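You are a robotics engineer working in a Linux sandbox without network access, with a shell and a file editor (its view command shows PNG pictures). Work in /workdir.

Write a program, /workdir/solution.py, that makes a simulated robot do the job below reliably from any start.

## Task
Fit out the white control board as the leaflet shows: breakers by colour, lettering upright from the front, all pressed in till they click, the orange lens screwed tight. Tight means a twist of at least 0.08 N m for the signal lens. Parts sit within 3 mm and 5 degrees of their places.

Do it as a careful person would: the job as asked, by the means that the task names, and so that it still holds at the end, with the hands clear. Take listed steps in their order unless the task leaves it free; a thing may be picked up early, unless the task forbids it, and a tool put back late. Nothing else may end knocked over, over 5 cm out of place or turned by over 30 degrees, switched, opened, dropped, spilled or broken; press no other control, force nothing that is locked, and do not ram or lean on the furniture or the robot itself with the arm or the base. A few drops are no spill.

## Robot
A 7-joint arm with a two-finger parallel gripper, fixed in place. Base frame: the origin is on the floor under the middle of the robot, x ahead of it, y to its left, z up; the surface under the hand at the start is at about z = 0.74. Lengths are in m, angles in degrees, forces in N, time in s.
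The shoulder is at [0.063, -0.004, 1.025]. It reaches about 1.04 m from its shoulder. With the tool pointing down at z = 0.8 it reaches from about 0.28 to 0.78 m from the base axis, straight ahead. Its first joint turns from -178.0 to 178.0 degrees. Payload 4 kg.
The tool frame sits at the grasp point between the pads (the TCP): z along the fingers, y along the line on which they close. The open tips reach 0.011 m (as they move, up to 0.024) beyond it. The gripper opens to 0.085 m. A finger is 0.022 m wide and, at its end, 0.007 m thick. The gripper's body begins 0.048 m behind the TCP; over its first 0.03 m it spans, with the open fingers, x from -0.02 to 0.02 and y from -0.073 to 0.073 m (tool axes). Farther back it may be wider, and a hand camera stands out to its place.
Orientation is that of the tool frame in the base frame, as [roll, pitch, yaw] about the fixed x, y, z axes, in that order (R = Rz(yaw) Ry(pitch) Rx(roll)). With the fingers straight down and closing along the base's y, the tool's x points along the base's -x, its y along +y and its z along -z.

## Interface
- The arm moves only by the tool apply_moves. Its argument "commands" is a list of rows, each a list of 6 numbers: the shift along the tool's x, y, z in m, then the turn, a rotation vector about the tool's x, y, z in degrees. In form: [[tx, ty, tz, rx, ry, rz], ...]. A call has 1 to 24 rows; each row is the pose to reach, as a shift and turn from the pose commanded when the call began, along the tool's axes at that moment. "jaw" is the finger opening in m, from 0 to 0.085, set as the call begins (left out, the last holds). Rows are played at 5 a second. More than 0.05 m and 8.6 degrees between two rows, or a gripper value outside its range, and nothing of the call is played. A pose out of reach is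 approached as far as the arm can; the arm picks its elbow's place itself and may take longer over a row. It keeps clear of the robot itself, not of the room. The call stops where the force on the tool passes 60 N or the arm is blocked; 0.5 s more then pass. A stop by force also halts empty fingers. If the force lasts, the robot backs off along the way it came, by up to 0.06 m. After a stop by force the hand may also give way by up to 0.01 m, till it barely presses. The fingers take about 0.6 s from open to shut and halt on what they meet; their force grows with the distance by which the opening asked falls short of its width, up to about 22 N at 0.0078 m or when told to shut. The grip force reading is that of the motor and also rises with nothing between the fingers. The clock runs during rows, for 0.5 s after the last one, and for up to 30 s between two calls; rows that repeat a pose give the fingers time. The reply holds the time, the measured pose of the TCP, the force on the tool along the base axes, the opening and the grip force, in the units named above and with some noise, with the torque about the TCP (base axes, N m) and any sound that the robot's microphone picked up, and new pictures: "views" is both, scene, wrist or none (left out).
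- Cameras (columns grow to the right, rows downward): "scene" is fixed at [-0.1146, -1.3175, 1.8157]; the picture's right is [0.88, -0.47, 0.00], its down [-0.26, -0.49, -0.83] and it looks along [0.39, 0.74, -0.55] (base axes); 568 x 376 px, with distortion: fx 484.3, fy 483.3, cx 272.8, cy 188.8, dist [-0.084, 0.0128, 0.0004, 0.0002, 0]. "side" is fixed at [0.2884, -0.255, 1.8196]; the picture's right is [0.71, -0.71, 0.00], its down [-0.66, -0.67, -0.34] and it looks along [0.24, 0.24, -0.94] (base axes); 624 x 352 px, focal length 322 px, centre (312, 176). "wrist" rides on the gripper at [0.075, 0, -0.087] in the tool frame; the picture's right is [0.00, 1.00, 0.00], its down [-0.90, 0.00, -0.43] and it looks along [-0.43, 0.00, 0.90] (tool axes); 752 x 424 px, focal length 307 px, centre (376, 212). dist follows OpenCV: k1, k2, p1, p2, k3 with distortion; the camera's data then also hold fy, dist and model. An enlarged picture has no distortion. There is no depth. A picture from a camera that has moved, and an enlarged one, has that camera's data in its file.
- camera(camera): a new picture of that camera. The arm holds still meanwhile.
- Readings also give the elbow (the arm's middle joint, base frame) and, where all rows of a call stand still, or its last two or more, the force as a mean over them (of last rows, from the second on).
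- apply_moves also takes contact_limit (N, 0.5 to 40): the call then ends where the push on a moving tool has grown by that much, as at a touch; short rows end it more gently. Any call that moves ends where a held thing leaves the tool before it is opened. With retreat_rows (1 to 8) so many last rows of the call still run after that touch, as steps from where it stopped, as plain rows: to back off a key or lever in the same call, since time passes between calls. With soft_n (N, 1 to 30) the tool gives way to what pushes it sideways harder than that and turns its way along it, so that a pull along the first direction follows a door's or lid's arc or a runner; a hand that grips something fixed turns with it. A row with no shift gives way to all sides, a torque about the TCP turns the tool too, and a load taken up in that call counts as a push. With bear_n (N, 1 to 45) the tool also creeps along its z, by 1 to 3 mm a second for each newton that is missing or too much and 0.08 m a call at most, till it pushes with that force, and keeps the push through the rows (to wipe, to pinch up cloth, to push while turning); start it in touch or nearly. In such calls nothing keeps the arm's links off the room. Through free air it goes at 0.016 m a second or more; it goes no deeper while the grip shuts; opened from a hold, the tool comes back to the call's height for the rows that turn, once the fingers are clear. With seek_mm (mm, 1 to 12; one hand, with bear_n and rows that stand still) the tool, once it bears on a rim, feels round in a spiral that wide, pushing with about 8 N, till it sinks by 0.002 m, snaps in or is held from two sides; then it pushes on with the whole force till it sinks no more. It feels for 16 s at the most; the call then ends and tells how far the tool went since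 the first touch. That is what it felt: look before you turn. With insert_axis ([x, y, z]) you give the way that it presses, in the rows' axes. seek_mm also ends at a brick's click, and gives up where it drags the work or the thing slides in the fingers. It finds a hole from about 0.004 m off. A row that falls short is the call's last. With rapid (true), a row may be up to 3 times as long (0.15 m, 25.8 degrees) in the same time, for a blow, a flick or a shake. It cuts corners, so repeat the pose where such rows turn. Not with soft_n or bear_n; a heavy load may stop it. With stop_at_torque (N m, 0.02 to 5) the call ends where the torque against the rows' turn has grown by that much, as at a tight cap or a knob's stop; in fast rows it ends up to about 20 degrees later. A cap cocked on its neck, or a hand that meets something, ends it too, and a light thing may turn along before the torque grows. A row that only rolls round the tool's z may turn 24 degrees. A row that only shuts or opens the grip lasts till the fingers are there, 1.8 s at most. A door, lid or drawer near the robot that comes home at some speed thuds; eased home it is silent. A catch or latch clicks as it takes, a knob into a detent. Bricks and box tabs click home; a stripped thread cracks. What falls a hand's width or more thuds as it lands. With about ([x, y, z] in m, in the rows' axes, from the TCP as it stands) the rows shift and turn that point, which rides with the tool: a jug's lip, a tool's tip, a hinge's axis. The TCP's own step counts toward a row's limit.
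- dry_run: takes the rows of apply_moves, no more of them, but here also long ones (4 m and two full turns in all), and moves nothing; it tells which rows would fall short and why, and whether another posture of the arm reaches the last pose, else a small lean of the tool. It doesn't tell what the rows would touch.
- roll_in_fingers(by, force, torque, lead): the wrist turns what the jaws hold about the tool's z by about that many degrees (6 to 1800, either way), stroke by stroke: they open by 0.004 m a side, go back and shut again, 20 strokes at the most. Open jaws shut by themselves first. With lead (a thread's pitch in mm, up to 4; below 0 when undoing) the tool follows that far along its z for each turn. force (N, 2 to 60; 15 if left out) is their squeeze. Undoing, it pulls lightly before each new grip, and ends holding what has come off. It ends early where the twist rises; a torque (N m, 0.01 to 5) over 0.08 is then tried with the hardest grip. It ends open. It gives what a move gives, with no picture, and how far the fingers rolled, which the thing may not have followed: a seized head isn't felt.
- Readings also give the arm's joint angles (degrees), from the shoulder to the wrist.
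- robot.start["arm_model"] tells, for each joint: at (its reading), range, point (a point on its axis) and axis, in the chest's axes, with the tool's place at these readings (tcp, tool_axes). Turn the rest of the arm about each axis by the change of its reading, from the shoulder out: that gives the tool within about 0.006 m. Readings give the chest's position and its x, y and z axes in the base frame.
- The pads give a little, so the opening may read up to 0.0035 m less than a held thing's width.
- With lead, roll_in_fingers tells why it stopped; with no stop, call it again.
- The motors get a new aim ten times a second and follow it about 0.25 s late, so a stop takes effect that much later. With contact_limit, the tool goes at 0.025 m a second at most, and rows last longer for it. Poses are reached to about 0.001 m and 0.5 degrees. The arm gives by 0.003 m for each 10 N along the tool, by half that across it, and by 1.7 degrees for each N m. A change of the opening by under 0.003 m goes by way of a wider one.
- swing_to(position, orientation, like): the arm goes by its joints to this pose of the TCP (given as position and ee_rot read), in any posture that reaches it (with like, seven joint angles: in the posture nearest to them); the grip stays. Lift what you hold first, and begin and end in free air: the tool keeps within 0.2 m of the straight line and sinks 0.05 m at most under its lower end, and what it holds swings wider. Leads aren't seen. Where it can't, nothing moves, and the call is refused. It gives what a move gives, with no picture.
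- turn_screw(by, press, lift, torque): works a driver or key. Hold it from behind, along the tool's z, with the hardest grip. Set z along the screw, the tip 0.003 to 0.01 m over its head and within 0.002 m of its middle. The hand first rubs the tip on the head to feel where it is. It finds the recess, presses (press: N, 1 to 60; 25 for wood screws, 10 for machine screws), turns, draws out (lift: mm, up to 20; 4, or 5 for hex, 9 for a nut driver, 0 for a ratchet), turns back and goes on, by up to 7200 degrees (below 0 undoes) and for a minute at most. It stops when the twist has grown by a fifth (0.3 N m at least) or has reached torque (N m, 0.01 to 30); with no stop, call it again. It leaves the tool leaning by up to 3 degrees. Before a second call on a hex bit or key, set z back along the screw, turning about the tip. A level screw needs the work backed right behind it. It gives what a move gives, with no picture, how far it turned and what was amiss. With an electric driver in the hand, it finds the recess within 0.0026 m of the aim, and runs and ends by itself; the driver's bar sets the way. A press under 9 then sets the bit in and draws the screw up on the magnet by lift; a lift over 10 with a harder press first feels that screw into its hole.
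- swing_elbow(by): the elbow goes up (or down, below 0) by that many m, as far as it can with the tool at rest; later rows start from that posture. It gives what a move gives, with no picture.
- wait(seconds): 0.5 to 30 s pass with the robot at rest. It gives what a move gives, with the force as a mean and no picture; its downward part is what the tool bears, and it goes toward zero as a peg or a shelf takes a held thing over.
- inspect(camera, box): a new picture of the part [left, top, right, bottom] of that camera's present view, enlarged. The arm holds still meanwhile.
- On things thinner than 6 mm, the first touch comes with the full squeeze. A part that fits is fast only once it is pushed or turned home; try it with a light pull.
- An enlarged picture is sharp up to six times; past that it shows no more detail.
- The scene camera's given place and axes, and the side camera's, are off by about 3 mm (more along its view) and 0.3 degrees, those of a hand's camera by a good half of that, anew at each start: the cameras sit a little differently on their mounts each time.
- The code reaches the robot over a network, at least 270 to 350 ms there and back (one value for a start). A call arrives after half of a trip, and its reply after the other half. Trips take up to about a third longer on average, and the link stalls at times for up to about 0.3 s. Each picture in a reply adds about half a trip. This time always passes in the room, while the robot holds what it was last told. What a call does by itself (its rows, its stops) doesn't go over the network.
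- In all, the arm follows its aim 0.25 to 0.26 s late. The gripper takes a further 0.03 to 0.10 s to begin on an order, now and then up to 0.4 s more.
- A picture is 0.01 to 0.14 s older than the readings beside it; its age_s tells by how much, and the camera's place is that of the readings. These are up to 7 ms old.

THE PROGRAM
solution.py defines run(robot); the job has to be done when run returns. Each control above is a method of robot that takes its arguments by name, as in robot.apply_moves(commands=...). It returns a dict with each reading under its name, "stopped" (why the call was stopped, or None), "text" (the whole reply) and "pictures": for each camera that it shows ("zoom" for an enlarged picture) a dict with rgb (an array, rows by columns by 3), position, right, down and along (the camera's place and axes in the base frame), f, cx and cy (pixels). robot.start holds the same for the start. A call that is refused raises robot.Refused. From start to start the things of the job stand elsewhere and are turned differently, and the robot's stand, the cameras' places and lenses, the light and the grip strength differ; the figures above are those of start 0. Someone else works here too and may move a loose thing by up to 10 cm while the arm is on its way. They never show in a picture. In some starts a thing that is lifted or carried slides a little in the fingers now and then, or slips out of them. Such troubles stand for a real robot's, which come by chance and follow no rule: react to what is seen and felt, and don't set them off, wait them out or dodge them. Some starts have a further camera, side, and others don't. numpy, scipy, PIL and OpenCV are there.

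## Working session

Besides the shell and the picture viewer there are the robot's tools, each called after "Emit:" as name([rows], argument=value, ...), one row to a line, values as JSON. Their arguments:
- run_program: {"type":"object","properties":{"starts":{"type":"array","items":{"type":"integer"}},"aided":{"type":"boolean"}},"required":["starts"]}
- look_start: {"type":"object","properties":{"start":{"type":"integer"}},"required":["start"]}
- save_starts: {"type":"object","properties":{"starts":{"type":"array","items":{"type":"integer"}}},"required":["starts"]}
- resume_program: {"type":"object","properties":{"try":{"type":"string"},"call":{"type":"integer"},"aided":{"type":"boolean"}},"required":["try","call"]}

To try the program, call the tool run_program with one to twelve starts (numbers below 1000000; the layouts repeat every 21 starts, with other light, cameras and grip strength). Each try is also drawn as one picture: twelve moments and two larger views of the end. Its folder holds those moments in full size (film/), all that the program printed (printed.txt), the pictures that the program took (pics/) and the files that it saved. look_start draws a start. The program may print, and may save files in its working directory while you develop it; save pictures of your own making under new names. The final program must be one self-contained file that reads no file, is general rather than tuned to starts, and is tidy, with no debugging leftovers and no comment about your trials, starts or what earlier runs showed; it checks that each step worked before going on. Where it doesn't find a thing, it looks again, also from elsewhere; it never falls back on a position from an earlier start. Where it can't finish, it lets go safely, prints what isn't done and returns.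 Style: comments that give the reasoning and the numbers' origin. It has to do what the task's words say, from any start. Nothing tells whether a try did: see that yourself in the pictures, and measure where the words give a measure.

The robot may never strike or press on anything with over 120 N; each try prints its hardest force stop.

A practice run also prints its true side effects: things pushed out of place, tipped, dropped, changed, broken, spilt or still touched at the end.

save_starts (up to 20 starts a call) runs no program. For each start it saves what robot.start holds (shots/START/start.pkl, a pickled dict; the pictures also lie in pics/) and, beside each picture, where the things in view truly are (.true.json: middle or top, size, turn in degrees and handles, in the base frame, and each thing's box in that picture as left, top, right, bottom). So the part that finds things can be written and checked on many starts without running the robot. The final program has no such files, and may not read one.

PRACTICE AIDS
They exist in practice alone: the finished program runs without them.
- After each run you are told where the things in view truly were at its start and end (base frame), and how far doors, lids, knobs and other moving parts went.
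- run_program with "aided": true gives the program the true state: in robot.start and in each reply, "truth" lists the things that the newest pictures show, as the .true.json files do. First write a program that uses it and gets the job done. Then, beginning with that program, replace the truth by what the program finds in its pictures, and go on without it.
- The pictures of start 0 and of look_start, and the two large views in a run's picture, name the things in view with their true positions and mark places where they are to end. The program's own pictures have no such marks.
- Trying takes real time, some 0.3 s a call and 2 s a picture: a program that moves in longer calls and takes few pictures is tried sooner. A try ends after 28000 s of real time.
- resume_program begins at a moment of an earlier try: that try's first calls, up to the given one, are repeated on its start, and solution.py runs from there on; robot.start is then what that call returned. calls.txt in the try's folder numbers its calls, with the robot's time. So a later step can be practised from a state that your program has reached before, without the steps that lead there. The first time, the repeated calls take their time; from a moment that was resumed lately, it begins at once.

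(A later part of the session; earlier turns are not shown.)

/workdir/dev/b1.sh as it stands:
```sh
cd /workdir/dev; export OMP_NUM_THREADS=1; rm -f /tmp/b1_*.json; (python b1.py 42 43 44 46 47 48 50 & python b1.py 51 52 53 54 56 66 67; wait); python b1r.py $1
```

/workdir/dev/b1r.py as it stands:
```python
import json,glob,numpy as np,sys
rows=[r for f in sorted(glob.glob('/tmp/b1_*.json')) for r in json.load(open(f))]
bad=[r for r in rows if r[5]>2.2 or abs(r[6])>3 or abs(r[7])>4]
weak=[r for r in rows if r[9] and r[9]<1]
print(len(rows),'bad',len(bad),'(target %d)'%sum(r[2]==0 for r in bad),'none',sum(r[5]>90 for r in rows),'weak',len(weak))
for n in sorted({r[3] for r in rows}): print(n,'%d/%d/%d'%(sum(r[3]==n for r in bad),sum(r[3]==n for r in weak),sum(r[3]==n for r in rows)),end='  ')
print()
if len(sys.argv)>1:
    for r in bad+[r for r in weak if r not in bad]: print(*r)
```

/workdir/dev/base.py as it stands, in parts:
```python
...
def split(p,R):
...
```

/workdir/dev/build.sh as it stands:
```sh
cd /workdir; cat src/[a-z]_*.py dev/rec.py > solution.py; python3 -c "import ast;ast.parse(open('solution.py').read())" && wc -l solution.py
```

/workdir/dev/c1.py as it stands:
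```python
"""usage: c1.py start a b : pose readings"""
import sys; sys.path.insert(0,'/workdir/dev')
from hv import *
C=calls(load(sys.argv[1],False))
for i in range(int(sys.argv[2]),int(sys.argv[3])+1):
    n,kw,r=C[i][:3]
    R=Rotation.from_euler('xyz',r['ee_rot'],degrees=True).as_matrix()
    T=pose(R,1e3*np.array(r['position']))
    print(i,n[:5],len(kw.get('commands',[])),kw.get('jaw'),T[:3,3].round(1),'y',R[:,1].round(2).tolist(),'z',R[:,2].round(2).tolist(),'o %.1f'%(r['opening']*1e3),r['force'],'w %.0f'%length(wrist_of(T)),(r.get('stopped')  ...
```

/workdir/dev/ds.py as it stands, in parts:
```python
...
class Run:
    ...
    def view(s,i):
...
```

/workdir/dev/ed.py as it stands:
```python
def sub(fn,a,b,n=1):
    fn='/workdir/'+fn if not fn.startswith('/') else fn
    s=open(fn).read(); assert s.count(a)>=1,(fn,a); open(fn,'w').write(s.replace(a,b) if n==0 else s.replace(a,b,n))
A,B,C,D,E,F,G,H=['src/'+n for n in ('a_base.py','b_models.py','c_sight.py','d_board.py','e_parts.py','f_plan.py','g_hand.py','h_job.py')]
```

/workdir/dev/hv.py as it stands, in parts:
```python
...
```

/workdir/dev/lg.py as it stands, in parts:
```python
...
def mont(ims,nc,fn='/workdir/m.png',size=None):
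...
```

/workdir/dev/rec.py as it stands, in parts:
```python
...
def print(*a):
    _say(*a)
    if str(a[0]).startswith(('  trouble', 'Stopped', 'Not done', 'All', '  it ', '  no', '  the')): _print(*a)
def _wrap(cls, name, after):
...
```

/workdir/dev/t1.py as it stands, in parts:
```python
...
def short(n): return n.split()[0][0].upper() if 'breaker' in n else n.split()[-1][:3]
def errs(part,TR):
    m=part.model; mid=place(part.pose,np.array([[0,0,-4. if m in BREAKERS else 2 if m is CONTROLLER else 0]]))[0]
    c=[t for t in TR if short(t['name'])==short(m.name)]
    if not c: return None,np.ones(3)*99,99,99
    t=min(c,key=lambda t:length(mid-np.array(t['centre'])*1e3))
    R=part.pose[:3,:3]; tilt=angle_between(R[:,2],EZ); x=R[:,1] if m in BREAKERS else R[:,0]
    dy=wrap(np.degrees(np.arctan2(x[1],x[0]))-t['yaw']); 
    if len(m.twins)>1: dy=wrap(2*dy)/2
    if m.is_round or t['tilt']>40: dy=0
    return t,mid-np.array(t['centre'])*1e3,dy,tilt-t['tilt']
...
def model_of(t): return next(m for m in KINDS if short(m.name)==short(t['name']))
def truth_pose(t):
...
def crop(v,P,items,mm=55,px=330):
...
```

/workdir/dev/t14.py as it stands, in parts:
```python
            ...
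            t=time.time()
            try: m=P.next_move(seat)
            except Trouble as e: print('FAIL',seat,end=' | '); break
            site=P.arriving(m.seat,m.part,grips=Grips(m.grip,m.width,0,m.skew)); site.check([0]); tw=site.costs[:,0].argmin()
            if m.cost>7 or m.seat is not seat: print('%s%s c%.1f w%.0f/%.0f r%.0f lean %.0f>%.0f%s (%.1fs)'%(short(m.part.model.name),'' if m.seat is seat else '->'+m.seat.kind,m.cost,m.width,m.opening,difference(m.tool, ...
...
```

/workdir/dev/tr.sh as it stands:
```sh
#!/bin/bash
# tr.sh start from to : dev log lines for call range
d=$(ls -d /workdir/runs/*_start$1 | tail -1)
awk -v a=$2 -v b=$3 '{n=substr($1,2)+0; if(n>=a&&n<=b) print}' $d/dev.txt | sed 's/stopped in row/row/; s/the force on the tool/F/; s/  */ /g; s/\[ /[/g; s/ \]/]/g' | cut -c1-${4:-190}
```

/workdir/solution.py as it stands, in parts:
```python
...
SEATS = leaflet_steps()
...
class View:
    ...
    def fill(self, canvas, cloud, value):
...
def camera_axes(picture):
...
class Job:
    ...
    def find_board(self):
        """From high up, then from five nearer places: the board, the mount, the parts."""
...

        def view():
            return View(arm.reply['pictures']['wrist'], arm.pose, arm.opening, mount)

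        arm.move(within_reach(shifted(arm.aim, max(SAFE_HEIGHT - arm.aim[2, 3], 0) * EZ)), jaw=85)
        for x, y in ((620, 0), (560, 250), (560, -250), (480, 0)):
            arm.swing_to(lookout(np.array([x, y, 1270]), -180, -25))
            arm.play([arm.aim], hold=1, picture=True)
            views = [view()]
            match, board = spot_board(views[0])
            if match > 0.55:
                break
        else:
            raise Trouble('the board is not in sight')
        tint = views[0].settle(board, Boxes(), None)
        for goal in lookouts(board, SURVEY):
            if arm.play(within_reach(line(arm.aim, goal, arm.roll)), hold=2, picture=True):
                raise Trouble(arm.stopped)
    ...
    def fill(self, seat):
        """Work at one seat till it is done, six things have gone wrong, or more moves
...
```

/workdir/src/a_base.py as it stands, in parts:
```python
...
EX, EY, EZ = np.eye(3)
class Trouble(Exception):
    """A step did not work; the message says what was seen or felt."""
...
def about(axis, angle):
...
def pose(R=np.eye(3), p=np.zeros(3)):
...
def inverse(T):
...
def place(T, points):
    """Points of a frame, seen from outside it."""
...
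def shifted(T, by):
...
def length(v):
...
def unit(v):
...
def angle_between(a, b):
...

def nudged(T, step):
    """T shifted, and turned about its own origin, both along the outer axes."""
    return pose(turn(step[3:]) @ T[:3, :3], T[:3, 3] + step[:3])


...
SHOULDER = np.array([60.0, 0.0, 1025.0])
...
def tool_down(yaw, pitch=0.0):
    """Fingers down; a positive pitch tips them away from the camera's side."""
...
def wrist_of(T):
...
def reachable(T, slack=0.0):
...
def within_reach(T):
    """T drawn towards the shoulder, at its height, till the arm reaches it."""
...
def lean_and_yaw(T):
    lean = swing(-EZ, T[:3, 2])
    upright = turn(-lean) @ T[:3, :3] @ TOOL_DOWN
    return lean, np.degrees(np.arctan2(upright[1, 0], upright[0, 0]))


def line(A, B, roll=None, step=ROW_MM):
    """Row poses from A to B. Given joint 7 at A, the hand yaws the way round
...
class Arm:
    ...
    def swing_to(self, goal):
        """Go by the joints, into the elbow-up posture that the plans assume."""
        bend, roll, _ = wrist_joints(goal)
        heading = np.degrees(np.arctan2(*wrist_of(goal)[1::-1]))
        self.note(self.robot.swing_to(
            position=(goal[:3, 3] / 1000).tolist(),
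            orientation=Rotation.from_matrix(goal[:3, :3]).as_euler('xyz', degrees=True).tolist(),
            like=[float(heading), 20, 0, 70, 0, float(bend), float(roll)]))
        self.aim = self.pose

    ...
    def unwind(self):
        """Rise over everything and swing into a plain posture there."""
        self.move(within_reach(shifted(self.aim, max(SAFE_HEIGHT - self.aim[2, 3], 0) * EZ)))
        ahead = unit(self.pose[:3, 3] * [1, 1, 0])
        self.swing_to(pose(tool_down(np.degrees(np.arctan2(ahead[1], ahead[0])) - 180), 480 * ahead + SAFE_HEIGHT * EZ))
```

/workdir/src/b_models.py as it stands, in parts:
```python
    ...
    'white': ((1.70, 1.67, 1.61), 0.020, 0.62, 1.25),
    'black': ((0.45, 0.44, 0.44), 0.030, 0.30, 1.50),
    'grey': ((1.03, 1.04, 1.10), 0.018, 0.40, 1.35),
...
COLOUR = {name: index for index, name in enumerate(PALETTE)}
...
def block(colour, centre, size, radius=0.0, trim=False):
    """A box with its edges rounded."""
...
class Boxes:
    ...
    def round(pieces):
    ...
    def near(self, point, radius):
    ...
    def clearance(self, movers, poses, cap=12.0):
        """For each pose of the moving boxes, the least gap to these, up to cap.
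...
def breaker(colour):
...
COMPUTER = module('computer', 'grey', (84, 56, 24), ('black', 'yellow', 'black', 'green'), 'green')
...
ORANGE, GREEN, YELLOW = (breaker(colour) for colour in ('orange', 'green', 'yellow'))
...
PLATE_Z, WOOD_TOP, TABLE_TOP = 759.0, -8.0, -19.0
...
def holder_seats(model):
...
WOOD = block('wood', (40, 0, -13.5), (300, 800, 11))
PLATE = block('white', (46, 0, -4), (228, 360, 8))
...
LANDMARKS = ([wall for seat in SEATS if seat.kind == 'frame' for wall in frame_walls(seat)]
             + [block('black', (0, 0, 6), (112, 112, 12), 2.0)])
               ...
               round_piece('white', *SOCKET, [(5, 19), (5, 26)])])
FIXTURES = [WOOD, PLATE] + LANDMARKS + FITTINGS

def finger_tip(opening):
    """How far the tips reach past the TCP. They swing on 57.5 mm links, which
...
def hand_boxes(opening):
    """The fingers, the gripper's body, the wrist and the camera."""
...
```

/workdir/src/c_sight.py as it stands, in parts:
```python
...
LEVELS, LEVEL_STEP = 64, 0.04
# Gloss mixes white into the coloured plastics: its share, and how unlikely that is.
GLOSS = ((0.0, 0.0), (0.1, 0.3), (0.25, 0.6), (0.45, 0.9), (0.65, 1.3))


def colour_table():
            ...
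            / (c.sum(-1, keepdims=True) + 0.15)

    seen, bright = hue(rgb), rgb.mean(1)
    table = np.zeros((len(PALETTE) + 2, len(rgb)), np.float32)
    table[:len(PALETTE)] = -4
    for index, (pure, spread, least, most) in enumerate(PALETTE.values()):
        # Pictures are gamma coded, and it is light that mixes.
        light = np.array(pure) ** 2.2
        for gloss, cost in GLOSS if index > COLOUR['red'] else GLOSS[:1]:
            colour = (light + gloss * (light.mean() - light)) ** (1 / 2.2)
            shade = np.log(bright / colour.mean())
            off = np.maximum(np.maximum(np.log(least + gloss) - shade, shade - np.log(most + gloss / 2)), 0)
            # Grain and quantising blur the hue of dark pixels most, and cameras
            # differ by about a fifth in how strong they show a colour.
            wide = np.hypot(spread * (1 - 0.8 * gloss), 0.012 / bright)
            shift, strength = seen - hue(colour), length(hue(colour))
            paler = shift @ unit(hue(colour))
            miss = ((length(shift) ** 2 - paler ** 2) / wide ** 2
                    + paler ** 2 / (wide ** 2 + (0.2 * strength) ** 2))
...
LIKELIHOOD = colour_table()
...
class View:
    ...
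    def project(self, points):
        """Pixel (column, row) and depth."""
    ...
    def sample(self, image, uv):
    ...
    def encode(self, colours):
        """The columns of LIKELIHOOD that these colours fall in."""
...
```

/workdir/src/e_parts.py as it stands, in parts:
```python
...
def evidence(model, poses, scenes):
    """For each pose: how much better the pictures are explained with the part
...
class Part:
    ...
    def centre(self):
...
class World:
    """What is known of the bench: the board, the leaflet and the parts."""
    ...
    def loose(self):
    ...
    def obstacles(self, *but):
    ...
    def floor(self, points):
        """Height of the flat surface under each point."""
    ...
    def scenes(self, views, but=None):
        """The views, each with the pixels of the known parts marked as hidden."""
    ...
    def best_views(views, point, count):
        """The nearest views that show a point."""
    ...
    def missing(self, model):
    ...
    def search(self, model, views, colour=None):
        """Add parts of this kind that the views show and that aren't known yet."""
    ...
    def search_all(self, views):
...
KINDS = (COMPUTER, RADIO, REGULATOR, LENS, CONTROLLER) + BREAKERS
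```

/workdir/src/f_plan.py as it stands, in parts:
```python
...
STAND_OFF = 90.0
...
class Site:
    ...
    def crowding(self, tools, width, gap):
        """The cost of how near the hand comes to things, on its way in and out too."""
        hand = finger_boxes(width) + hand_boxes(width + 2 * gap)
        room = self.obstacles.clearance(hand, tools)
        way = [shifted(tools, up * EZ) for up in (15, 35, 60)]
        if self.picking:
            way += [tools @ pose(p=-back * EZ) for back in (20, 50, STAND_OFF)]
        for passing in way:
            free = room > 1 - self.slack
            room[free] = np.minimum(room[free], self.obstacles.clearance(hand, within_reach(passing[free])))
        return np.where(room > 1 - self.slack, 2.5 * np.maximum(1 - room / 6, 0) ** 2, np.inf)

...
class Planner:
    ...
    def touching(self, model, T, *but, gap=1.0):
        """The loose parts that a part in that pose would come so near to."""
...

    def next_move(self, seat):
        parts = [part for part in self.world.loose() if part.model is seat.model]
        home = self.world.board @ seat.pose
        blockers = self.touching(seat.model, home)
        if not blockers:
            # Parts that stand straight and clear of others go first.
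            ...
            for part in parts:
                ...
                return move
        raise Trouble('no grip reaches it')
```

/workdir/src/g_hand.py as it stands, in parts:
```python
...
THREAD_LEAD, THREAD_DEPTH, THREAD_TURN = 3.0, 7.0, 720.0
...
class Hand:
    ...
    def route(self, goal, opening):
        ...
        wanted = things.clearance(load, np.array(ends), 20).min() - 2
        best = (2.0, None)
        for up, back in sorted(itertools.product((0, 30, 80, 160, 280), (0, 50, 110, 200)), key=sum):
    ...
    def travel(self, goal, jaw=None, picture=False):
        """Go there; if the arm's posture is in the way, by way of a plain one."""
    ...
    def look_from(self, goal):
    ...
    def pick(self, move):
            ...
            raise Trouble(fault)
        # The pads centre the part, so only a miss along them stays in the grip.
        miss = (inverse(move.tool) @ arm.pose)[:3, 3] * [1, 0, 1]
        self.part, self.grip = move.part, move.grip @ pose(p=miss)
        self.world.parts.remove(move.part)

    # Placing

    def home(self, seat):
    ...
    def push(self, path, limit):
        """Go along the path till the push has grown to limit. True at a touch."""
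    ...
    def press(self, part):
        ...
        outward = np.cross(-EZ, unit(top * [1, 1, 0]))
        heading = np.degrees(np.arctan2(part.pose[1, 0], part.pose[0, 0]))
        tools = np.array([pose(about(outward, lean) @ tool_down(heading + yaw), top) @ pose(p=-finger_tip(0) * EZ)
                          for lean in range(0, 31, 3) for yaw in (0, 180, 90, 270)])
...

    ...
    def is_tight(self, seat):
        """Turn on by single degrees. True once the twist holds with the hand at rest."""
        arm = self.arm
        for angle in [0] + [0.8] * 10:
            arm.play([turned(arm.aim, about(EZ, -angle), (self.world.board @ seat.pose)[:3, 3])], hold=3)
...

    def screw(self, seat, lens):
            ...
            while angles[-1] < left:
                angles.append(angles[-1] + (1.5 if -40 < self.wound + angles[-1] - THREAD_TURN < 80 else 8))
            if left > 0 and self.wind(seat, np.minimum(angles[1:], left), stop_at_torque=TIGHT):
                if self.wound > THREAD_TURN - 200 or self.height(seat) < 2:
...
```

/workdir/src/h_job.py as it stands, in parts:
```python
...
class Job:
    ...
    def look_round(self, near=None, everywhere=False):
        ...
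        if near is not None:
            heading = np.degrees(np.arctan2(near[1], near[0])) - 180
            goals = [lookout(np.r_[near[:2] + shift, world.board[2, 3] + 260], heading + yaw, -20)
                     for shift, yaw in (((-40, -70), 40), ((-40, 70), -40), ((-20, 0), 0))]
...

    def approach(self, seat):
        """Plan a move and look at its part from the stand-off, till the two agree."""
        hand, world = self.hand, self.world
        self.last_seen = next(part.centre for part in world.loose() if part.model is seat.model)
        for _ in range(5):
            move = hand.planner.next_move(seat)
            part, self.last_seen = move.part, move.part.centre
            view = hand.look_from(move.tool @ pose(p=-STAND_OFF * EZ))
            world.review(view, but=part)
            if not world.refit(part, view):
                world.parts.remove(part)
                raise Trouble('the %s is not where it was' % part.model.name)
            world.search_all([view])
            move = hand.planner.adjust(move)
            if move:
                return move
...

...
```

```bash
cd /workdir/dev; grep "yellow" ../runs/015_start56/dev.txt | sed 's/  */ /g; s/\[ /[/g' | cut -c1-150 | head -12; python3 - <<'X'
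from ds import *
R=Run('56'); ims=[]
for c,P,h in ((R.pics[3],(-90,0,-8),110),(49,(-95,-30,-8),70),(R.pics[1],(-62,379,-3),50),(R.pics[0],(-62,379,-3),50)):
    v=R.view(c); ims.append(crop(v,place(R.board,np.array([P],float))[0],[],h,300))
mont(ims,4)
X
```

```text
[8 28] found yellow breaker [-68.1 -354.9 15.1] tilt 0 2
[8 28] found yellow breaker [-95.2 -37.5 7. ] tilt 90 3
[49 164] agree yellow breaker -0.42 
[49 164] refit yellow breaker False [0. 0. 0. 0. 0. 0.] 3 [0.94, 0.26, 0.67, 0.25] at [-95.2 -37.5 7. ] tilt 90
[49 164] found yellow breaker [-103.3 -41.9 10.8] tilt 110 1
[102 303] agree yellow breaker -1.03 
[102 303] refit yellow breaker True [-1.8 24.2 -3.8 -159.6 -0.7 4.6] 1 [1.5, 0.55, 0.77, 0.25] at [-105.1 -17.7 7. ] tilt 90
[160 413] agree yellow breaker -2.24 
[160 413] refit yellow breaker False [0. 0. 0. 0. 0. 0.] 1 [0.83, 0.41, 0.48, 0.0] at [-105.1 -17.7 7. ] tilt 90
[160 413] found yellow breaker [-89.7 -53.3 11. ] tilt 119 1
[252 598] refit yellow breaker True [0.1 0.3 0.2 -0.2 0. -0.1] 3 [3.28, 0.72, 0.91, 1.25] at [-68. -354.6 15.3] tilt 0
[252 598] yellow breaker for the slot at (30, -13)
```

View /workdir/m.png

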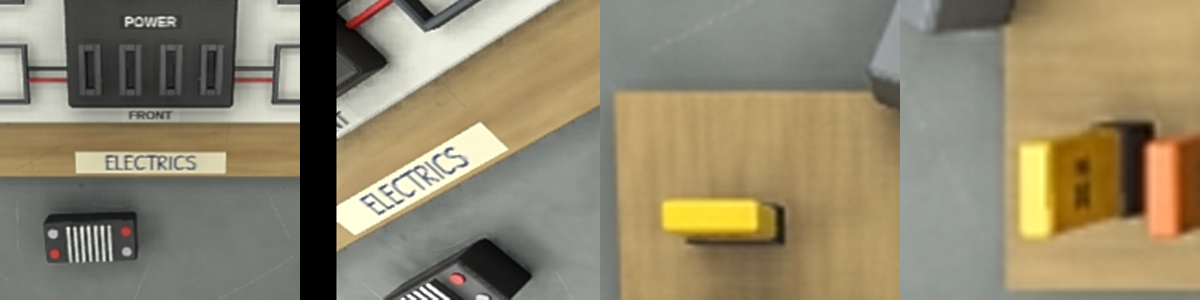

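```bash
cd /workdir/dev; python3 - <<'X'
from ds import *
R=Run('56'); V=[R.view(i) for i in R.pics[:6]]; W=World(R.board,R.leaf)
for m in KINDS[:-1]: W.search(m,V)
f=World.fit
def g(w,m,poses,views,but=None):
    r=f(w,m,poses,views,but); b=max(w.all,key=lambda a:a[0]); print(bool(r),np.round(w.last,2),(b[2][:3,3]-w.board[:3,3]).round(),len(views)); return r
World.fit=g
W.search(YELLOW,V)
ims=[]
for s in '42 43 44 46 47 48 50 51 52 53 54 56 57 58 59 60 61 62'.split():
    R=Run(s); v=R.view(R.pics[3])
    xs,ys=np.arange(-60,-120,-1.),np.arange(200,-200,-1.)
    G=place(R.board,np.stack(np.broadcast_arrays(xs[:,None],ys,-8.),-1).reshape(-1,3)).reshape(len(xs),len(ys),3)
    uv=v.project(G)[0]; im=v.sample(v.rgb,uv); ims.append(im); c=v.sample(v.image,uv)[30:44,160:240].reshape(-1,3)
    print(s,np.percentile(c,70,axis=0).round(2),end=' ')
mont(ims,3)
X
```

```text
False [-0.14  0.    0.03  0.45] [30. 39. 36.] 3
True [2.29 0.51 0.88 0.45] [ -68. -355.   15.] 2
True [1.58 0.47 0.89 0.25] [-95.  38.   7.] 3
False [1.68 0.53 0.42 0.45] [-68. 355.  15.] 3
True [1.67 0.5  0.9  0.25] [-95. -37.   7.] 3
False [1.68 0.53 0.42 0.45] [-68. 355.  15.] 3
False [-0.33  0.19  0.45  0.  ] [70. 59. 19.] 3
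True [1.67 0.5  0.91 0.25] [-95. -37.   7.] 3
False [-0.25  0.23  0.45  0.  ] [ 69. -21.  15.] 3
42 [1.64 1.59 1.45] 43 [1.69 1.63 1.48] 44 [1.68 1.59 1.43] 46 [1.62 1.59 1.49] 47 [1.66 1.56 1.41] 48 [1.68 1.58 1.4 ] 50 [1.64 1.55 1.39] 51 [1.61 1.52 1.35] 52 [1.69 1.59 1.44] 53 [1.65 1.55 1.36] 54 [1.65 1.55 1.4 ] 56 [1.66 1.54 1.4 ] 57 [1.68 1.57 1.39] 58 [1.6  1.5  1.35] 59 [1.58 1.51 1.37] 60 [1.56 1.55 1.41] 61 [1.74 1.64 1.46] 62 [1.57 1.57 1.43] 
```

View /workdir/m.png

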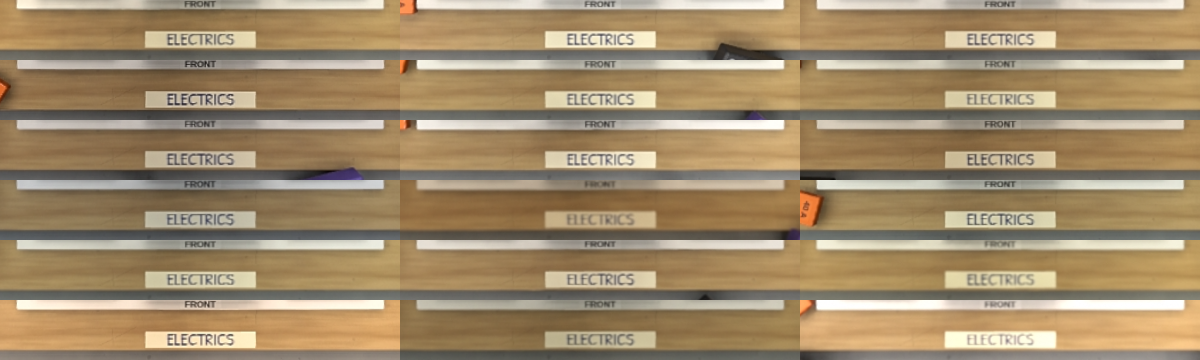

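```bash
cd /workdir/dev; python3 - <<'X'
from ed import *
sub(B,'''    'black': ((0.45''','''    'label': ((1.65, 1.57, 1.41), 0.022, 0.62, 1.25),
    'black': ((0.45''')
sub(B,'''FIXTURES = [WOOD, PLATE] + LANDMARKS''','''# The cream label on the wood would otherwise pass for a glossy yellow breaker.
FIXTURES = [WOOD, PLATE, block('label', (-99.5, 0, WOOD_TOP), (18, 111, 0.2))] + LANDMARKS''')
X
cat > col.py <<'E'
"""share of well-fitting colours for upright true parts in survey views, by kind and start"""
from ds import *
for s in sys.argv[1:]:
    R=Run(s); V=[R.view(i) for i in R.pics[:6]]; W=World(R.board,R.leaf)
    T={}
    for v in V:
        for t in v.truth: T[tuple(np.round(t['centre'],2))]=t
    W.parts=[Part(model_of(t),truth_pose(t),[]) for t in T.values() if t['tilt']==0]
    out={}
    for p in W.parts:
        vs=W.best_views(V,p.centre,3); sc=W.scenes(vs,p); c=evidence(p.model,p.pose[None],sc)[1][0]
        out.setdefault(short(p.model.name),[]).append(c)
    print(s,'burnt %.2f'%V[1].burnt,' '.join('%s %.2f'%(k,min(out[k])) for k in sorted(out)))
E
export OMP_NUM_THREADS=1; (python3 col.py 42 43 44 46 47 48 50 51 52 53 54 > /tmp/a.txt & python3 col.py 56 57 58 59 60 61 62 66 67 75 76 >/tmp/b.txt; wait); cat /tmp/a.txt /tmp/b.txt
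python3 - <<'X'
from ds import *
R=Run('56'); V=[R.view(i) for i in R.pics[:6]]; W=World(R.board,R.leaf); T=R.board@holder_seats(YELLOW)[3].pose
for v in W.best_views(V,T[:3,3],3):
    for p in ((0,0,13),(0,5,5),(0,-5,5),(8,5,0),(8,-5,0)):
        uv=v.project(place(T,np.array([p],float)))[0]; c=v.sample(v.image,uv[None])[0]
        print(v.call,p,v.sample(v.rgb,uv[None])[0,0],c[0].round(2),LIKELIHOOD[COLOUR['yellow'],v.encode(c)])
X
```

```text
42 burnt 1.77 G 0.84 O 0.91 Y 0.72 com 0.90 con 0.85 len 1.00 rad 0.86
43 burnt 1.69 G 0.79 O 0.90 Y 0.57 com 0.90 con 0.90 len 1.00
44 burnt 1.86 G 0.82 O 0.93 Y 0.68 com 0.92 con 0.87 len 1.00 rad 0.88
46 burnt 2.08 G 0.74 O 0.88 Y 0.84 com 0.93 con 0.85 len 1.00 rad 0.93 reg 0.91
47 burnt 1.91 G 0.76 O 0.87 Y 0.76 com 0.90 con 0.82 len 1.00 reg 0.95
48 burnt 1.93 G 0.80 O 0.93 Y 0.75 com 0.90 con 0.88 len 1.00
50 burnt 1.99 G 0.76 O 0.92 com 0.93 con 0.83 len 1.00 reg 0.89
51 burnt 1.86 G 0.69 O 0.90 Y 0.74 com 0.91 con 0.83 len 1.00 rad 0.87
52 burnt 2.07 G 0.75 O 0.90 Y 0.58 com 0.95 con 0.89 len 1.00 rad 0.89 reg 0.84
53 burnt 1.80 G 0.79 O 0.89 Y 0.85 com 0.91 con 0.87 len 1.00 reg 0.91
54 burnt 1.90 G 0.76 O 0.92 Y 0.92 com 0.89 con 0.78 len 1.00 reg 0.84
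56 burnt 1.79 G 0.79 O 0.87 Y 0.42 con 0.82 len 1.00 rad 0.93 reg 0.91
57 burnt 2.23 G 0.69 O 0.83 Y 0.55 com 0.92 con 0.81 len 1.00 reg 0.86
58 burnt 1.89 G 0.80 O 0.89 Y 0.82 com 0.91 con 0.80 len 1.00 rad 0.94 reg 0.90
59 burnt 1.54 G 0.79 O 0.90 Y 0.81 com 0.91 con 0.78 len 1.00 rad 0.90 reg 0.83
60 burnt 1.51 G 0.76 O 0.87 Y 0.81 com 0.91 con 0.79 len 1.00 reg 0.82
61 burnt 2.10 G 0.78 O 0.88 Y 0.85 com 0.92 con 0.82 len 1.00 rad 0.88 reg 0.83
62 burnt 1.53 G 0.81 O 0.92 Y 0.70 con 0.78 len 1.00
66 burnt 1.70 G 0.79 O 0.91 Y 0.71 con 0.79 len 1.00 rad 0.89 reg 0.93
67 burnt 2.29 G 0.77 O 0.91 Y 0.89 com 0.91 con 0.83 len 1.00 rad 0.91 reg 0.83
75 burnt 2.01 G 0.73 O 0.93 Y 0.86 com 0.91 con 0.85 len 1.00 reg 0.90
76 burnt 2.05 G 0.77 O 0.89 Y 0.66 com 0.91 con 0.80 len 1.00 rad 0.93 reg 0.92
6 (0, 0, 13) [254 238 138] [2.1  1.89 1.14] [-0.8]
6 (0, 5, 5) [200 164  44] [1.72 1.37 0.45] [-0.5]
6 (0, -5, 5) [125  82   9] [1.03 0.65 0.07] [-4.]
6 (8, 5, 0) [149  99   2] [1.23 0.78 0.02] [-4.]
6 (8, -5, 0) [104  65   1] [0.9  0.56 0.04] [-4.]
4 (0, 0, 13) [255 225  53] [1.9  1.62 0.4 ] [-0.03]
4 (0, 5, 5) [239 212  81] [1.75 1.49 0.58] [-0.32]
4 (0, -5, 5) [145 111  23] [1.12 0.84 0.21] [-1.37]
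4 (8, 5, 0) [255 231  89] [1.85 1.6  0.63] [-0.3]
4 (8, -5, 0) [136 104  33] [1.03 0.77 0.26] [-1.06]
3 (0, 0, 13) [255 244 125] [2.03 1.88 1.01] [-0.6]
3 (0, 5, 5) [251 241 122] [1.95 1.78 0.89] [-0.64]
3 (0, -5, 5) [138  92  10] [1.1  0.7  0.08] [-4.]
3 (8, 5, 0) [145  96   0] [1.19 0.77 0.02] [-4.]
3 (8, -5, 0) [134  89   6] [1.08 0.69 0.06] [-3.96]
```

```bash
cd /workdir/dev; python3 - <<'X'
from ed import *
sub(C,'''# Gloss mixes white into the coloured plastics: its share, and how unlikely that is.
GLOSS = ((0.0, 0.0), (0.1, 0.3), (0.25, 0.6), (0.45, 0.9), (0.65, 1.3))
''','''# The looks of the coloured plastics: the share of white that gloss mixes in, the
# tint of the light (shaded sides get theirs off the wood), and how unlikely that is.
LOOKS = ((0.0, 1, 0.0), (0.1, 1, 0.3), (0.25, 1, 0.6), (0.45, 1, 0.9), (0.65, 1, 1.3),
         (0.0, (0.55, 0.44, 0.22), 1.0))
''')
sub(C,'''        for gloss, cost in GLOSS if index > COLOUR['red'] else GLOSS[:1]:
            colour = (light + gloss * (light.mean() - light)) ** (1 / 2.2)
''','''        for gloss, tint, cost in LOOKS if index > COLOUR['red'] else LOOKS[:1]:
            colour = (light + gloss * (light.mean() - light)) ** (1 / 2.2) * tint
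''')
X
export OMP_NUM_THREADS=1; (python3 col.py 43 44 52  > /tmp/a.txt & python3 col.py 56 57 62 76 >/tmp/b.txt; wait); cat /tmp/a.txt /tmp/b.txt; bash b1.sh
cat > sv.py <<'E'
"""survey benchmark on aided runs: missing / phantom / error"""
from ds import *
for s in sys.argv[1:]:
    R=Run(s); V=[R.view(i) for i in R.pics[:6]]; W=World(R.board,R.leaf); t0=time.time(); W.search_all(V)
    TR={}
    for v in V:
        for t in v.truth: TR[tuple(np.round(t['centre'],2))]=t
    TR=list(TR.values()); out=[]
    for p in W.parts:
        t,e,dy,dt=errs(p,TR)
        if length(e)>4 or abs(dy)>6 or abs(dt)>10: out.append('%s(t%d) e%.0f y%.0f t%.0f'%(short(p.model.name),t['tilt'] if t else -1,length(e),dy,dt))
    print(s,len(W.parts),'%.0fs'%(time.time()-t0),[short(m.name) for m in KINDS if W.missing(m)],' | '.join(out))
E
cat > sv.sh <<'E'
cd /workdir/dev; export OMP_NUM_THREADS=1; (python3 sv.py 42 43 44 46 47 48 50 51 52 53 54 > /tmp/a.txt & python3 sv.py 56 57 58 59 60 61 62 66 67 75 76 >/tmp/b.txt; wait); cat /tmp/a.txt /tmp/b.txt | grep -v '\[\] $'
E
bash sv.sh
```

```text
43 burnt 1.69 G 0.80 O 0.90 Y 0.96 com 0.90 con 0.90 len 1.00
44 burnt 1.86 G 0.84 O 0.93 Y 0.96 com 0.92 con 0.87 len 1.00 rad 0.89
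52 burnt 2.07 G 0.77 O 0.90 Y 0.93 com 0.95 con 0.89 len 1.00 rad 0.90 reg 0.84
56 burnt 1.79 G 0.81 O 0.87 Y 0.90 con 0.82 len 1.00 rad 0.93 reg 0.91
57 burnt 2.23 G 0.74 O 0.83 Y 0.91 com 0.92 con 0.81 len 1.00 reg 0.86
62 burnt 1.53 G 0.81 O 0.92 Y 0.91 con 0.78 len 1.00
76 burnt 2.05 G 0.79 O 0.89 Y 0.98 com 0.91 con 0.80 len 1.00 rad 0.93 reg 0.93
481 bad 31 (target 23) none 6 weak 0
G 6/0/102  O 13/0/99  Y 0/0/115  com 3/0/18  con 8/0/92  len 0/0/21  rad 1/0/17  reg 0/0/17  
48 16 18s [] O(t14) e5 y1 t-12 | G(t53) e2 y0 t15
57 16 19s [] G(t14) e6 y-4 t-14
66 16 19s [] O(t13) e6 y1 t-1 | G(t53) e3 y0 t-15
```

```bash
cd /workdir/dev; python3 - <<'X'
from ed import *
sub(F,'''        way = [shifted(tools, up * EZ) for up in (15, 35, 60)]
        if self.picking:
            way += [tools @ pose(p=-back * EZ) for back in (20, 50, STAND_OFF)]
        for passing in way:
            free = room > 1 - self.slack
            room[free] = np.minimum(room[free], self.obstacles.clearance(hand, within_reach(passing[free])))
''','''        way = [(hand, shifted(tools, up * EZ)) for up in (15, 35, 60)]
        if self.picking:
            way += [(boxes, tools @ pose(p=-back * EZ))
                    for boxes, back in ((hand, 20), (hand, 50), (hand_boxes(85), STAND_OFF))]
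        for boxes, passing in way:
            free = room > 1 - self.slack
            room[free] = np.minimum(room[free], self.obstacles.clearance(boxes, within_reach(passing[free])))
''')
sub(F,'''    def next_move(self, seat):
''','''    def next_move(self, seat):
        """The move that brings this seat's filling on, or None if no grip serves."""
''')
sub(F,'''        raise Trouble('no grip reaches it')
''','''        return None
''')
sub(G,"best = (2.0, None)","best = (0.5, None)")
sub(G,'''    # Placing
''','''    def hook(self, part, opening):
        """A tool pose just behind a part, and the way to draw it from there: towards
        the robot, or as nearly so as there is room for the hand."""
        world, hand = self.world, hand_boxes(opening)
        inward = unit((SHOULDER - part.centre) * [1, 1, 0])
        for veer, lean in itertools.product((0, 45, -45, 90, -90, 135, -135, 180), range(0, 55, 9)):
            way = about(EZ, veer) @ inward
            tips = part.centre - np.arange(10, 90, 2)[:, None] * way
            tips[:, 2] = np.maximum(world.floor(tips) + 3 + 11 * np.sin(np.radians(lean)), part.centre[2] - 6)
            tools = pose(tool_down(bearing(inward), -lean), tips) @ pose(p=-finger_tip(opening) * EZ)
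            tool = tools[np.argmax(part.boxes().clearance(hand, tools) > 4)]
            passes = shifted(tool, np.array([0 * way, 12 * way, 30 * EZ]))
            if reachable(passes).all() and world.obstacles(part).clearance(hand, passes).min() > 1:
                return tool, way
        raise Trouble('neither a grip nor a fingertip reaches it')

    def draw_in(self, part):
        """Slide a part that no grip reaches by some 40 mm, with the fingertips."""
        arm, opening = self.arm, 0.6 * part.model.half[0]
        tool, way = self.hook(part, opening)
        self.travel(shifted(tool, 30 * EZ), jaw=opening)
        if not self.push(line(arm.aim, tool, step=4), 6):
            self.push(line(arm.aim, shifted(tool, 45 * way), step=3), 8)
            arm.move(within_reach(shifted(arm.aim, -4 * way)))

    # Placing
''')
sub(A,'''def nudged(''','''def bearing(v):
    return np.degrees(np.arctan2(v[1], v[0]))


def nudged(''')
sub(A,"return lean, np.degrees(np.arctan2(upright[1, 0], upright[0, 0]))","return lean, bearing(upright[:, 0])")
sub(A,'''        heading = np.degrees(np.arctan2(*wrist_of(goal)[1::-1]))
''','')
sub(A,"like=[float(heading), 20","like=[float(bearing(wrist_of(goal))), 20")
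sub(A,"tool_down(np.degrees(np.arctan2(ahead[1], ahead[0])) - 180)","tool_down(bearing(-ahead))")
sub(G,'''        heading = np.degrees(np.arctan2(part.pose[1, 0], part.pose[0, 0]))
''','''        heading = bearing(part.pose[:, 0])
''')
sub(H,'''            heading = np.degrees(np.arctan2(near[1], near[0])) - 180
''','')
sub(H,"heading + yaw, -20)","bearing(-near) + yaw, -20)")
sub(G,'''                angles.append(angles[-1] + (1.5 if -40 < self.wound + angles[-1] - THREAD_TURN < 80 else 8))
''','''                angles.append(angles[-1] + np.clip(abs(self.wound + angles[-1] - THREAD_TURN - 20) / 25, 1, 8))
''')
sub(G,'''        """Turn on by single degrees.''','''        """Turn on by half degrees.''')
sub(G,"[0] + [0.8] * 10","[0] + [0.5] * 16")
sub(H,'''        self.last_seen = next(part.centre for part in world.loose() if part.model is seat.model)
        for _ in range(5):
            move = hand.planner.next_move(seat)
            part, self.last_seen = move.part, move.part.centre
            view = hand.look_from(move.tool @ pose(p=-STAND_OFF * EZ))
''','''        for _ in range(5):
            move = hand.planner.next_move(seat)
            if not move:
                raise self.out_of_grasp(seat)
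            part, self.last_seen = move.part, move.part.centre
            try:
                view = hand.look_from(move.tool @ pose(p=-STAND_OFF * EZ))
            except Trouble:
                hand.planner.misses.append(move.tool)
                raise
''')
sub(H,'''    def approach(self, seat):''','''    def out_of_grasp(self, seat):
        """With no grip to be had, look again the first time; from then on, shift
        what lies in the seat, or else the part itself."""
        hand, world = self.hand, self.world
        parts = (hand.planner.touching(seat.model, world.board @ seat.pose)
                 + [part for part in world.loose() if part.model is seat.model])
        self.last_seen = parts[0].centre
        if hand.planner.caution > 1:
            print('  sliding the %s' % parts[0].model.name)
            hand.draw_in(parts[0])
        return Trouble('no grip reaches it')

    def approach(self, seat):''')
sub('dev/rec.py',"'  the')):","'  the', '  sl')):")
sub('dev/t14.py','''            try: m=P.next_move(seat)
            except Trouble as e: print('FAIL',seat,end=' | '); break
''','''            m=P.next_move(seat)
            if not m: print('FAIL',seat,end=' | '); break
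''')
X
cd ..; bash dev/build.sh; sed -n 17,21p runs/015_start55/calls.txt
```

```text
2356 solution.py
17 83.9 s apply_moves
18 85.1 s apply_moves
19 86.2 s apply_moves
20 91.1 s apply_moves
21 96.3 s apply_moves
```

Emit:
resume_program(try="015_start55", call=19, aided=true)

```text
start 55: the program crashed; ended at 86 s after 0 calls; force stops 0; side effects: none; picture: runs/017_start55/film.png
truly, at the start (base frame, m): orange breaker middle [0.512, 0.245, 0.77], turned -90.0 degrees; green breaker middle [0.512, -0.265, 0.77], turned -90.0 degrees; yellow breaker middle [0.512, 0.365, 0.77], turned -90.0 degrees; orange breaker middle [0.512, -0.305, 0.77], turned -90.0 degrees; orange breaker middle [0.512, 0.325, 0.77], turned -90.0 degrees; yellow breaker middle [0.532, -0.412, 0.745], turned -141.0 degrees; green breaker middle [0.512, 0.285, 0.77], turned -90.0 degrees; orange breaker middle [0.512, -0.225, 0.77], turned -90.0 degrees; speed controller middle [0.447, 0.375, 0.759], turned 55.0 degrees; speed controller middle [0.62, 0.372, 0.763], turned 10.0 degrees; speed controller middle [0.416, -0.136, 0.752], turned 143.0 degrees; speed controller middle [0.587, -0.435, 0.752], turned 106.0 degrees; robot computer middle [0.768, 0.307, 0.763], turned 105.0 degrees; voltage regulator middle [0.682, -0.218, 0.761], turned 133.0 degrees; robot radio middle [0.485, -0.433, 0.75], turned 127.0 degrees; signal lens middle [0.64, -0.345, 0.77], turned -90.0 degrees
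truly, at the end (base frame, m): orange breaker middle [0.512, 0.245, 0.77], turned -90.0 degrees; yellow breaker middle [0.512, 0.365, 0.77], turned -90.0 degrees; orange breaker middle [0.512, -0.305, 0.77], turned -90.0 degrees; orange breaker middle [0.512, 0.325, 0.77], turned -90.0 degrees; yellow breaker middle [0.532, -0.412, 0.745], turned -141.0 degrees; green breaker middle [0.512, 0.285, 0.77], turned -90.0 degrees; speed controller middle [0.447, 0.375, 0.759], turned 55.0 degrees; speed controller middle [0.62, 0.372, 0.763], turned 10.0 degrees; speed controller middle [0.416, -0.136, 0.752], turned 143.0 degrees; speed controller middle [0.587, -0.435, 0.752], turned 106.0 degrees; robot computer middle [0.779, 0.309, 0.761], turned 102.0 degrees; voltage regulator middle [0.682, -0.218, 0.761], turned 133.0 degrees; robot radio middle [0.485, -0.433, 0.75], turned 127.0 degrees; signal lens middle [0.64, -0.345, 0.77], turned -90.0 degrees; control board leaflet middle [0.887, 0.028, 0.873], turned -91.0 degrees; control board middle [0.632, 0.01, 0.768], turned -90.0 degrees
calls 1 sim 86 real 0 cpu 0
Traceback (most recent call last):
  File "solution.py", line 2355, in run
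    try: _run(r)
         ~~~~^^^
  File "solution.py", line 2265, in run
    job.work()
    ~~~~~~~~^^
  File "solution.py", line 2252, in work
    self.find_board()
    ~~~~~~~~~~~~~~~^^
  File "solution.py", line 2063, in find_board
    picture = self.robot.start['pictures']['wrist']
              ~~~~~~~~~~~~~~~~~~~~~~~~~~~~^^^^^^^^^
KeyError: 'wrist'
```

```bash
cd /workdir/dev; python3 - <<'X'
from ed import *
sub(H,'''        picture = self.robot.start['pictures']['wrist']
        mount = pose(p=camera_axes(picture).T @ (1000 * np.array(picture['position']) - arm.pose[:3, 3]))

''','''
''')
sub(H,'''            views = [view()]
''','''            picture = arm.reply['pictures']['wrist']
            mount = pose(p=camera_axes(picture).T @ (1000 * np.array(picture['position']) - arm.pose[:3, 3]))
            views = [view()]
''')
X
cat > build.sh <<'E'
cd /workdir; cat src/[a-z]_*.py dev/rec.py $1 > solution.py; python3 -c "import ast;ast.parse(open('solution.py').read())" && wc -l solution.py
E
cat > x_first.py <<'E'
def _work(self):
    self.find_board(); self.fill(SEATS[0])
Job.work = _work
_run2 = _run
def _run(r):
    global print
    p = print
    def print(*a):
        if not str(a[0]).startswith('Not done'): p(*a)
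    _run2(r)
E
bash build.sh dev/x_first.py
```

```text
2366 solution.py
```

Emit:
resume_program(try="015_start55", call=19, aided=true)

```text
start 55: the program ran to its end; ended at 239 s after 51 calls; force stops 0; side effects: none; picture: runs/018_start55/film.png
truly, at the start (base frame, m): orange breaker middle [0.512, 0.245, 0.77], turned -90.0 degrees; green breaker middle [0.512, -0.265, 0.77], turned -90.0 degrees; yellow breaker middle [0.512, 0.365, 0.77], turned -90.0 degrees; orange breaker middle [0.512, -0.305, 0.77], turned -90.0 degrees; orange breaker middle [0.512, 0.325, 0.77], turned -90.0 degrees; yellow breaker middle [0.532, -0.412, 0.745], turned -141.0 degrees; green breaker middle [0.512, 0.285, 0.77], turned -90.0 degrees; orange breaker middle [0.512, -0.225, 0.77], turned -90.0 degrees; speed controller middle [0.447, 0.375, 0.759], turned 55.0 degrees; speed controller middle [0.62, 0.372, 0.763], turned 10.0 degrees; speed controller middle [0.416, -0.136, 0.752], turned 143.0 degrees; speed controller middle [0.587, -0.435, 0.752], turned 106.0 degrees; robot computer middle [0.768, 0.307, 0.763], turned 105.0 degrees; voltage regulator middle [0.682, -0.218, 0.761], turned 133.0 degrees; robot radio middle [0.485, -0.433, 0.75], turned 127.0 degrees; signal lens middle [0.64, -0.345, 0.77], turned -90.0 degrees
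truly, at the end (base frame, m): orange breaker middle [0.512, 0.245, 0.77], turned -90.0 degrees; green breaker middle [0.512, -0.265, 0.77], turned -90.0 degrees; yellow breaker middle [0.512, 0.365, 0.77], turned -90.0 degrees; orange breaker middle [0.512, -0.305, 0.77], turned -90.0 degrees; orange breaker middle [0.512, 0.325, 0.77], turned -90.0 degrees; yellow breaker middle [0.532, -0.412, 0.745], turned -141.0 degrees; green breaker middle [0.512, 0.285, 0.77], turned -90.0 degrees; orange breaker middle [0.512, -0.225, 0.77], turned -90.0 degrees; speed controller middle [0.447, 0.375, 0.759], turned 55.0 degrees; speed controller middle [0.62, 0.372, 0.763], turned 10.0 degrees; speed controller middle [0.416, -0.136, 0.752], turned 143.0 degrees; speed controller middle [0.587, -0.435, 0.752], turned 106.0 degrees; robot computer middle [0.706, 0.132, 0.772], turned -90.0 degrees; voltage regulator middle [0.682, -0.218, 0.761], turned 133.0 degrees; robot radio middle [0.485, -0.433, 0.75], turned 127.0 degrees; signal lens middle [0.64, -0.345, 0.77], turned -90.0 degrees
  trouble: no grip reaches it
  sliding the computer
  trouble: no grip reaches it
  it stopped 2.3 mm short without a click; lifting it to measure again
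  it was pressed computer True
calls 52 sim 239 real 193 cpu 27
```

```bash
cd /workdir/dev; bash tr.sh 55 9 60 170 | grep -v "found\|agree"; python3 c1.py 55 15 20 | cut -c1-150
```

```text
[10 140] refit computer True [0.4 -0.2 -0.3 -0.5 -0.3 -0.] 3 [2.82, 0.82, 0.93, 0.0] at [199.4 299.5 1.1] tilt 15
[11 145] refit computer True [-0.2 -0.2 0.4 -0. 0.6 0.1] 3 [2.45, 0.73, 0.93, 0.0] at [199.2 299.3 1.5] tilt 15
[11 145] sliding the computer
[15 156] trouble: no grip reaches it
[17 159] refit computer False [0. 0. 0. 0. 0. 0.] 3 [2.19, 0.38, 0.62, 0.25] at [199.2 299.3 1.5] tilt 15
[25 190] refit computer True [-0.1 0.3 0.4 0.1 -0. -0.1] 3 [4.29, 0.66, 0.94, 0.25] at [170.6 287.2 4.1] tilt 0
[25 190] computer for the frame at (126, 122)
[29 198] picked cost 10.2 w 56/70 lean 7 open 57.2 miss [-0.6 -0.8 0.7 0.1 0.2 -0.2] F [0.3 -0. 0.3] j [24. 73. 2. 28. -2. 72. -93.]
[31 205] hold doubt 0.0 [0.3 0.2 3.4 -0.5 -0.5 0.2] open 57.2 TRUE [-0. -0.1 3.8] tilt 7/0
[37 213] at [0.3 0.2 2.8] tilt 0.2 F [-1. 0.6 0.9] M [-0.01, 0.08, -0.04] [] row 7: F lean 0
[38 215] at [-0.2 0.3 2.5] tilt 0.2 F [-1.8 0.6 0.4] M [0.05, 0.18, -0.04] [] row 9: F lean 1
[38 215] it stopped 2.3 mm short without a click; lifting it to measure again
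[39 218] hold doubt 0.5 [0.1 0.1 -0.3 -0.5 -0.1 -0.2] open 57.2 TRUE [-0. 0.3 -0.4] tilt 7/0
[45 226] at [-0.2 0.6 2.5] tilt 0.4 F [-0.2 0.6 0.8] M [-0.02, 0.08, 0.01] [] row 6: F lean 1
[46 229] at [-0.3 0.6 2.5] tilt 0.5 F [-1.3 0.8 0.] M [-0.01, 0.12, -0.05] [] row 9: F lean 1
[51 239] it was pressed computer True
15 apply 1 None [792.8 314.6 777.1] y [0.4, -0.92, 0.0] z [0.42, 0.18, -0.89] o 25.2 [0.9, 0.7, 0.0] w 658 
16 apply 1 None [792.6 315.4 820.5] y [0.4, -0.92, 0.0] z [0.41, 0.18, -0.89] o 25.2 [-1.3, -0.1, -1.9] w 662 
17 apply 8 0.085 [721.6 204.4 913.3] y [0.88, -0.47, 0.0] z [0.16, 0.3, -0.94] o 84.9 [0.7, 0.1, -0.2] w 648 
18 apply 13 0.085 [699.3 391.4 912. ] y [-0.32, -0.95, -0.0] z [0.32, -0.11, -0.94] o 84.9 [-0.2, 0.5, 0.6] w 709 
19 apply 8 0.085 [720.8 291.8 911. ] y [0.37, -0.93, -0.0] z [0.32, 0.13, -0.94] o 84.9 [0.3, 0.5, 0.6] w 640 
20 apply 12 0.085 [ 607.4  291.8 1010.9] y [1.0, 0.0, -0.0] z [-0.0, 0.34, -0.94] o 84.9 [-0.5, -0.8, 0.9] w 642 
```

```bash
cd /workdir/dev; python3 - <<'X'
from ed import *
sub(G,'''        # The pads centre the part, so only a miss along them stays in the grip.
        miss = (inverse(move.tool) @ arm.pose)[:3, 3] * [1, 0, 1]
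        self.part, self.grip = move.part, move.grip @ pose(p=miss)
''','''        # The pads square and centre the part, so only a miss along them stays in the
        # grip. If they stand a millimetre wide, it has wedged between them as it lay.
        grip = inverse(move.part.pose) @ move.tool if arm.opening > move.width + 0.6 else move.grip
        miss = (inverse(move.tool) @ arm.pose)[:3, 3] * [1, 0, 1]
        self.part, self.grip = move.part, grip @ pose(p=miss)
''')
X
bash tr.sh 55 16 25 150; grep -h -A3 "computer for" ../runs/016_start{58,76}/dev.txt | sed 's/  */ /g' | cut -c1-150; python3 - <<'X'
from ds import *
R=Run('55'); V=[R.view(i) for i in (17,18,19)]; W=World(R.board,R.leaf)
f=World.fit
def g(w,m,poses,views,but=None):
    r=f(w,m,poses,views,but); b=max(w.all,key=lambda a:a[0]); print(bool(r),np.round(w.last,2),(b[2][:3,3]-w.board[:3,3]).round(),angle_between(b[2][:3,2],EZ).round(),[v.call for v in views]); return r
World.fit=g
for vs in (V[:2],V):
    W.parts=[Part(model_of(t),truth_pose(t),[]) for t in V[2].truth if t['tilt']==0 and 'comp' not in t['name']]; print('--'); W.search(COMPUTER,vs)
X
```

```text
[17 159] agree computer -1.25 
[17 159] agree computer -1.26 
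[17 159] refit computer False [0. 0. 0. 0. 0. 0.] 3 [2.19, 0.38, 0.62, 0.25] at [199.2 299.3 1.5] tilt 15
[18 164] found computer [170.7 286.9 3.7] tilt 0 2
[25 190] refit computer True [-0.1 0.3 0.4 0.1 -0. -0.1] 3 [4.29, 0.66, 0.94, 0.25] at [170.6 287.2 4.1] tilt 0
[25 190] computer for the frame at (126, 122)
[9 47] computer for the bench at (130, 240), on the way
[13 54] picked cost 10.6 w 56/84 lean 30 open 61.7 miss [ 2.7 -0.7 -3.2 0.1 0.3 0.1] F [ 0.1 -0.2 1.8] j [ 43. 75. 10. 30. 20. 64. -73.]
[17 64] at [ 0.4 -0.1 2.5] tilt 0.3 F [-0.7 0.1 -0.1] M [-0.03, -0.06, -0.04] [] stopped in row 5: the force on the tool lean 30
[21 72] refit computer True [ 1.8 1.4 -0.1 -0. -0.1 9.8] 1 [4.77, 0.62, 0.97, 0.25] at [131.7 241.5 3.9] tilt 0
[21 72] computer for the frame at (126, 122)
[25 80] picked cost 1.8 w 56/70 lean 8 open 56.0 miss [ 0.4 -0.9 -0.4 -0.3 0.1 -0.2] F [-0.1 0.1 0.1] j [28. 70. -1. 36. -1. 67. 12.]
[27 87] hold doubt 0.0 [-0. -0. -0.5 0.1 -0.2 -0.1] open 56.0 TRUE [-0.1 0.1 -0.9] tilt 1/0
[30 92] at [ 0.2 -0.2 -0.1] tilt 0.2 F [ 1.6 0.2 -0.4] M [0.02, 0.14, 0.01] ['snap'] stopped in row 9: the force on the tool lean 8
--
[10 51] computer for the bench at (130, 290), on the way
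[14 59] picked cost 10.4 w 56/70 lean 17 open 58.2 miss [-0.2 0. -1.1 0.1 0.2 -0. ] F [-0.4 -0.2 0.5] j [ 12. 77. -31. 26. 16. 70. 85.]
[17 67] at [0.5 0.1 8.4] tilt 0.3 F [-0.4 0. -0.3] M [-0.1, -0.03, -0.01] [] stopped in row 2: the force on the tool lean 15
[20 72] refit computer True [-0.4 -2.8 -0.2 -0.1 -0. 0.8] 1 [4.79, 0.63, 0.97, 0.25] at [129.5 287.2 3.8] tilt 0
[20 72] computer for the frame at (126, 122)
[24 80] picked cost 1.6 w 56/70 lean 8 open 56.4 miss [-0.7 -0.7 -0.8 -0.2 0.3 0.1] F [-0. 0. 0.1] j [ 25. 65. -3. 46. 7. 62. -28.]
[25 84] hold doubt 0.0 [ 0.2 0.3 -0.5 0. -0.1 -0.3] open 56.4 TRUE [ 0.2 -0.6 -0.6] tilt 0/0
[31 93] at [0.3 0.4 4. ] tilt 0.0 F [ 0.5 1.2 -1.5] M [0.01, -0.01, -0.01] [] stopped in row 5: the force on the tool lean 8Traceback (most recent call last):
  File "<stdin>", line 8, in <module>
  File "/workdir/dev/t1.py", line 42, in model_of
    def model_of(t): return next(m for m in KINDS if short(m.name)==short(t['name']))
                            ~~~~^^^^^^^^^^^^^^^^^^^^^^^^^^^^^^^^^^^^^^^^^^^^^^^^^^^^^
StopIteration
```

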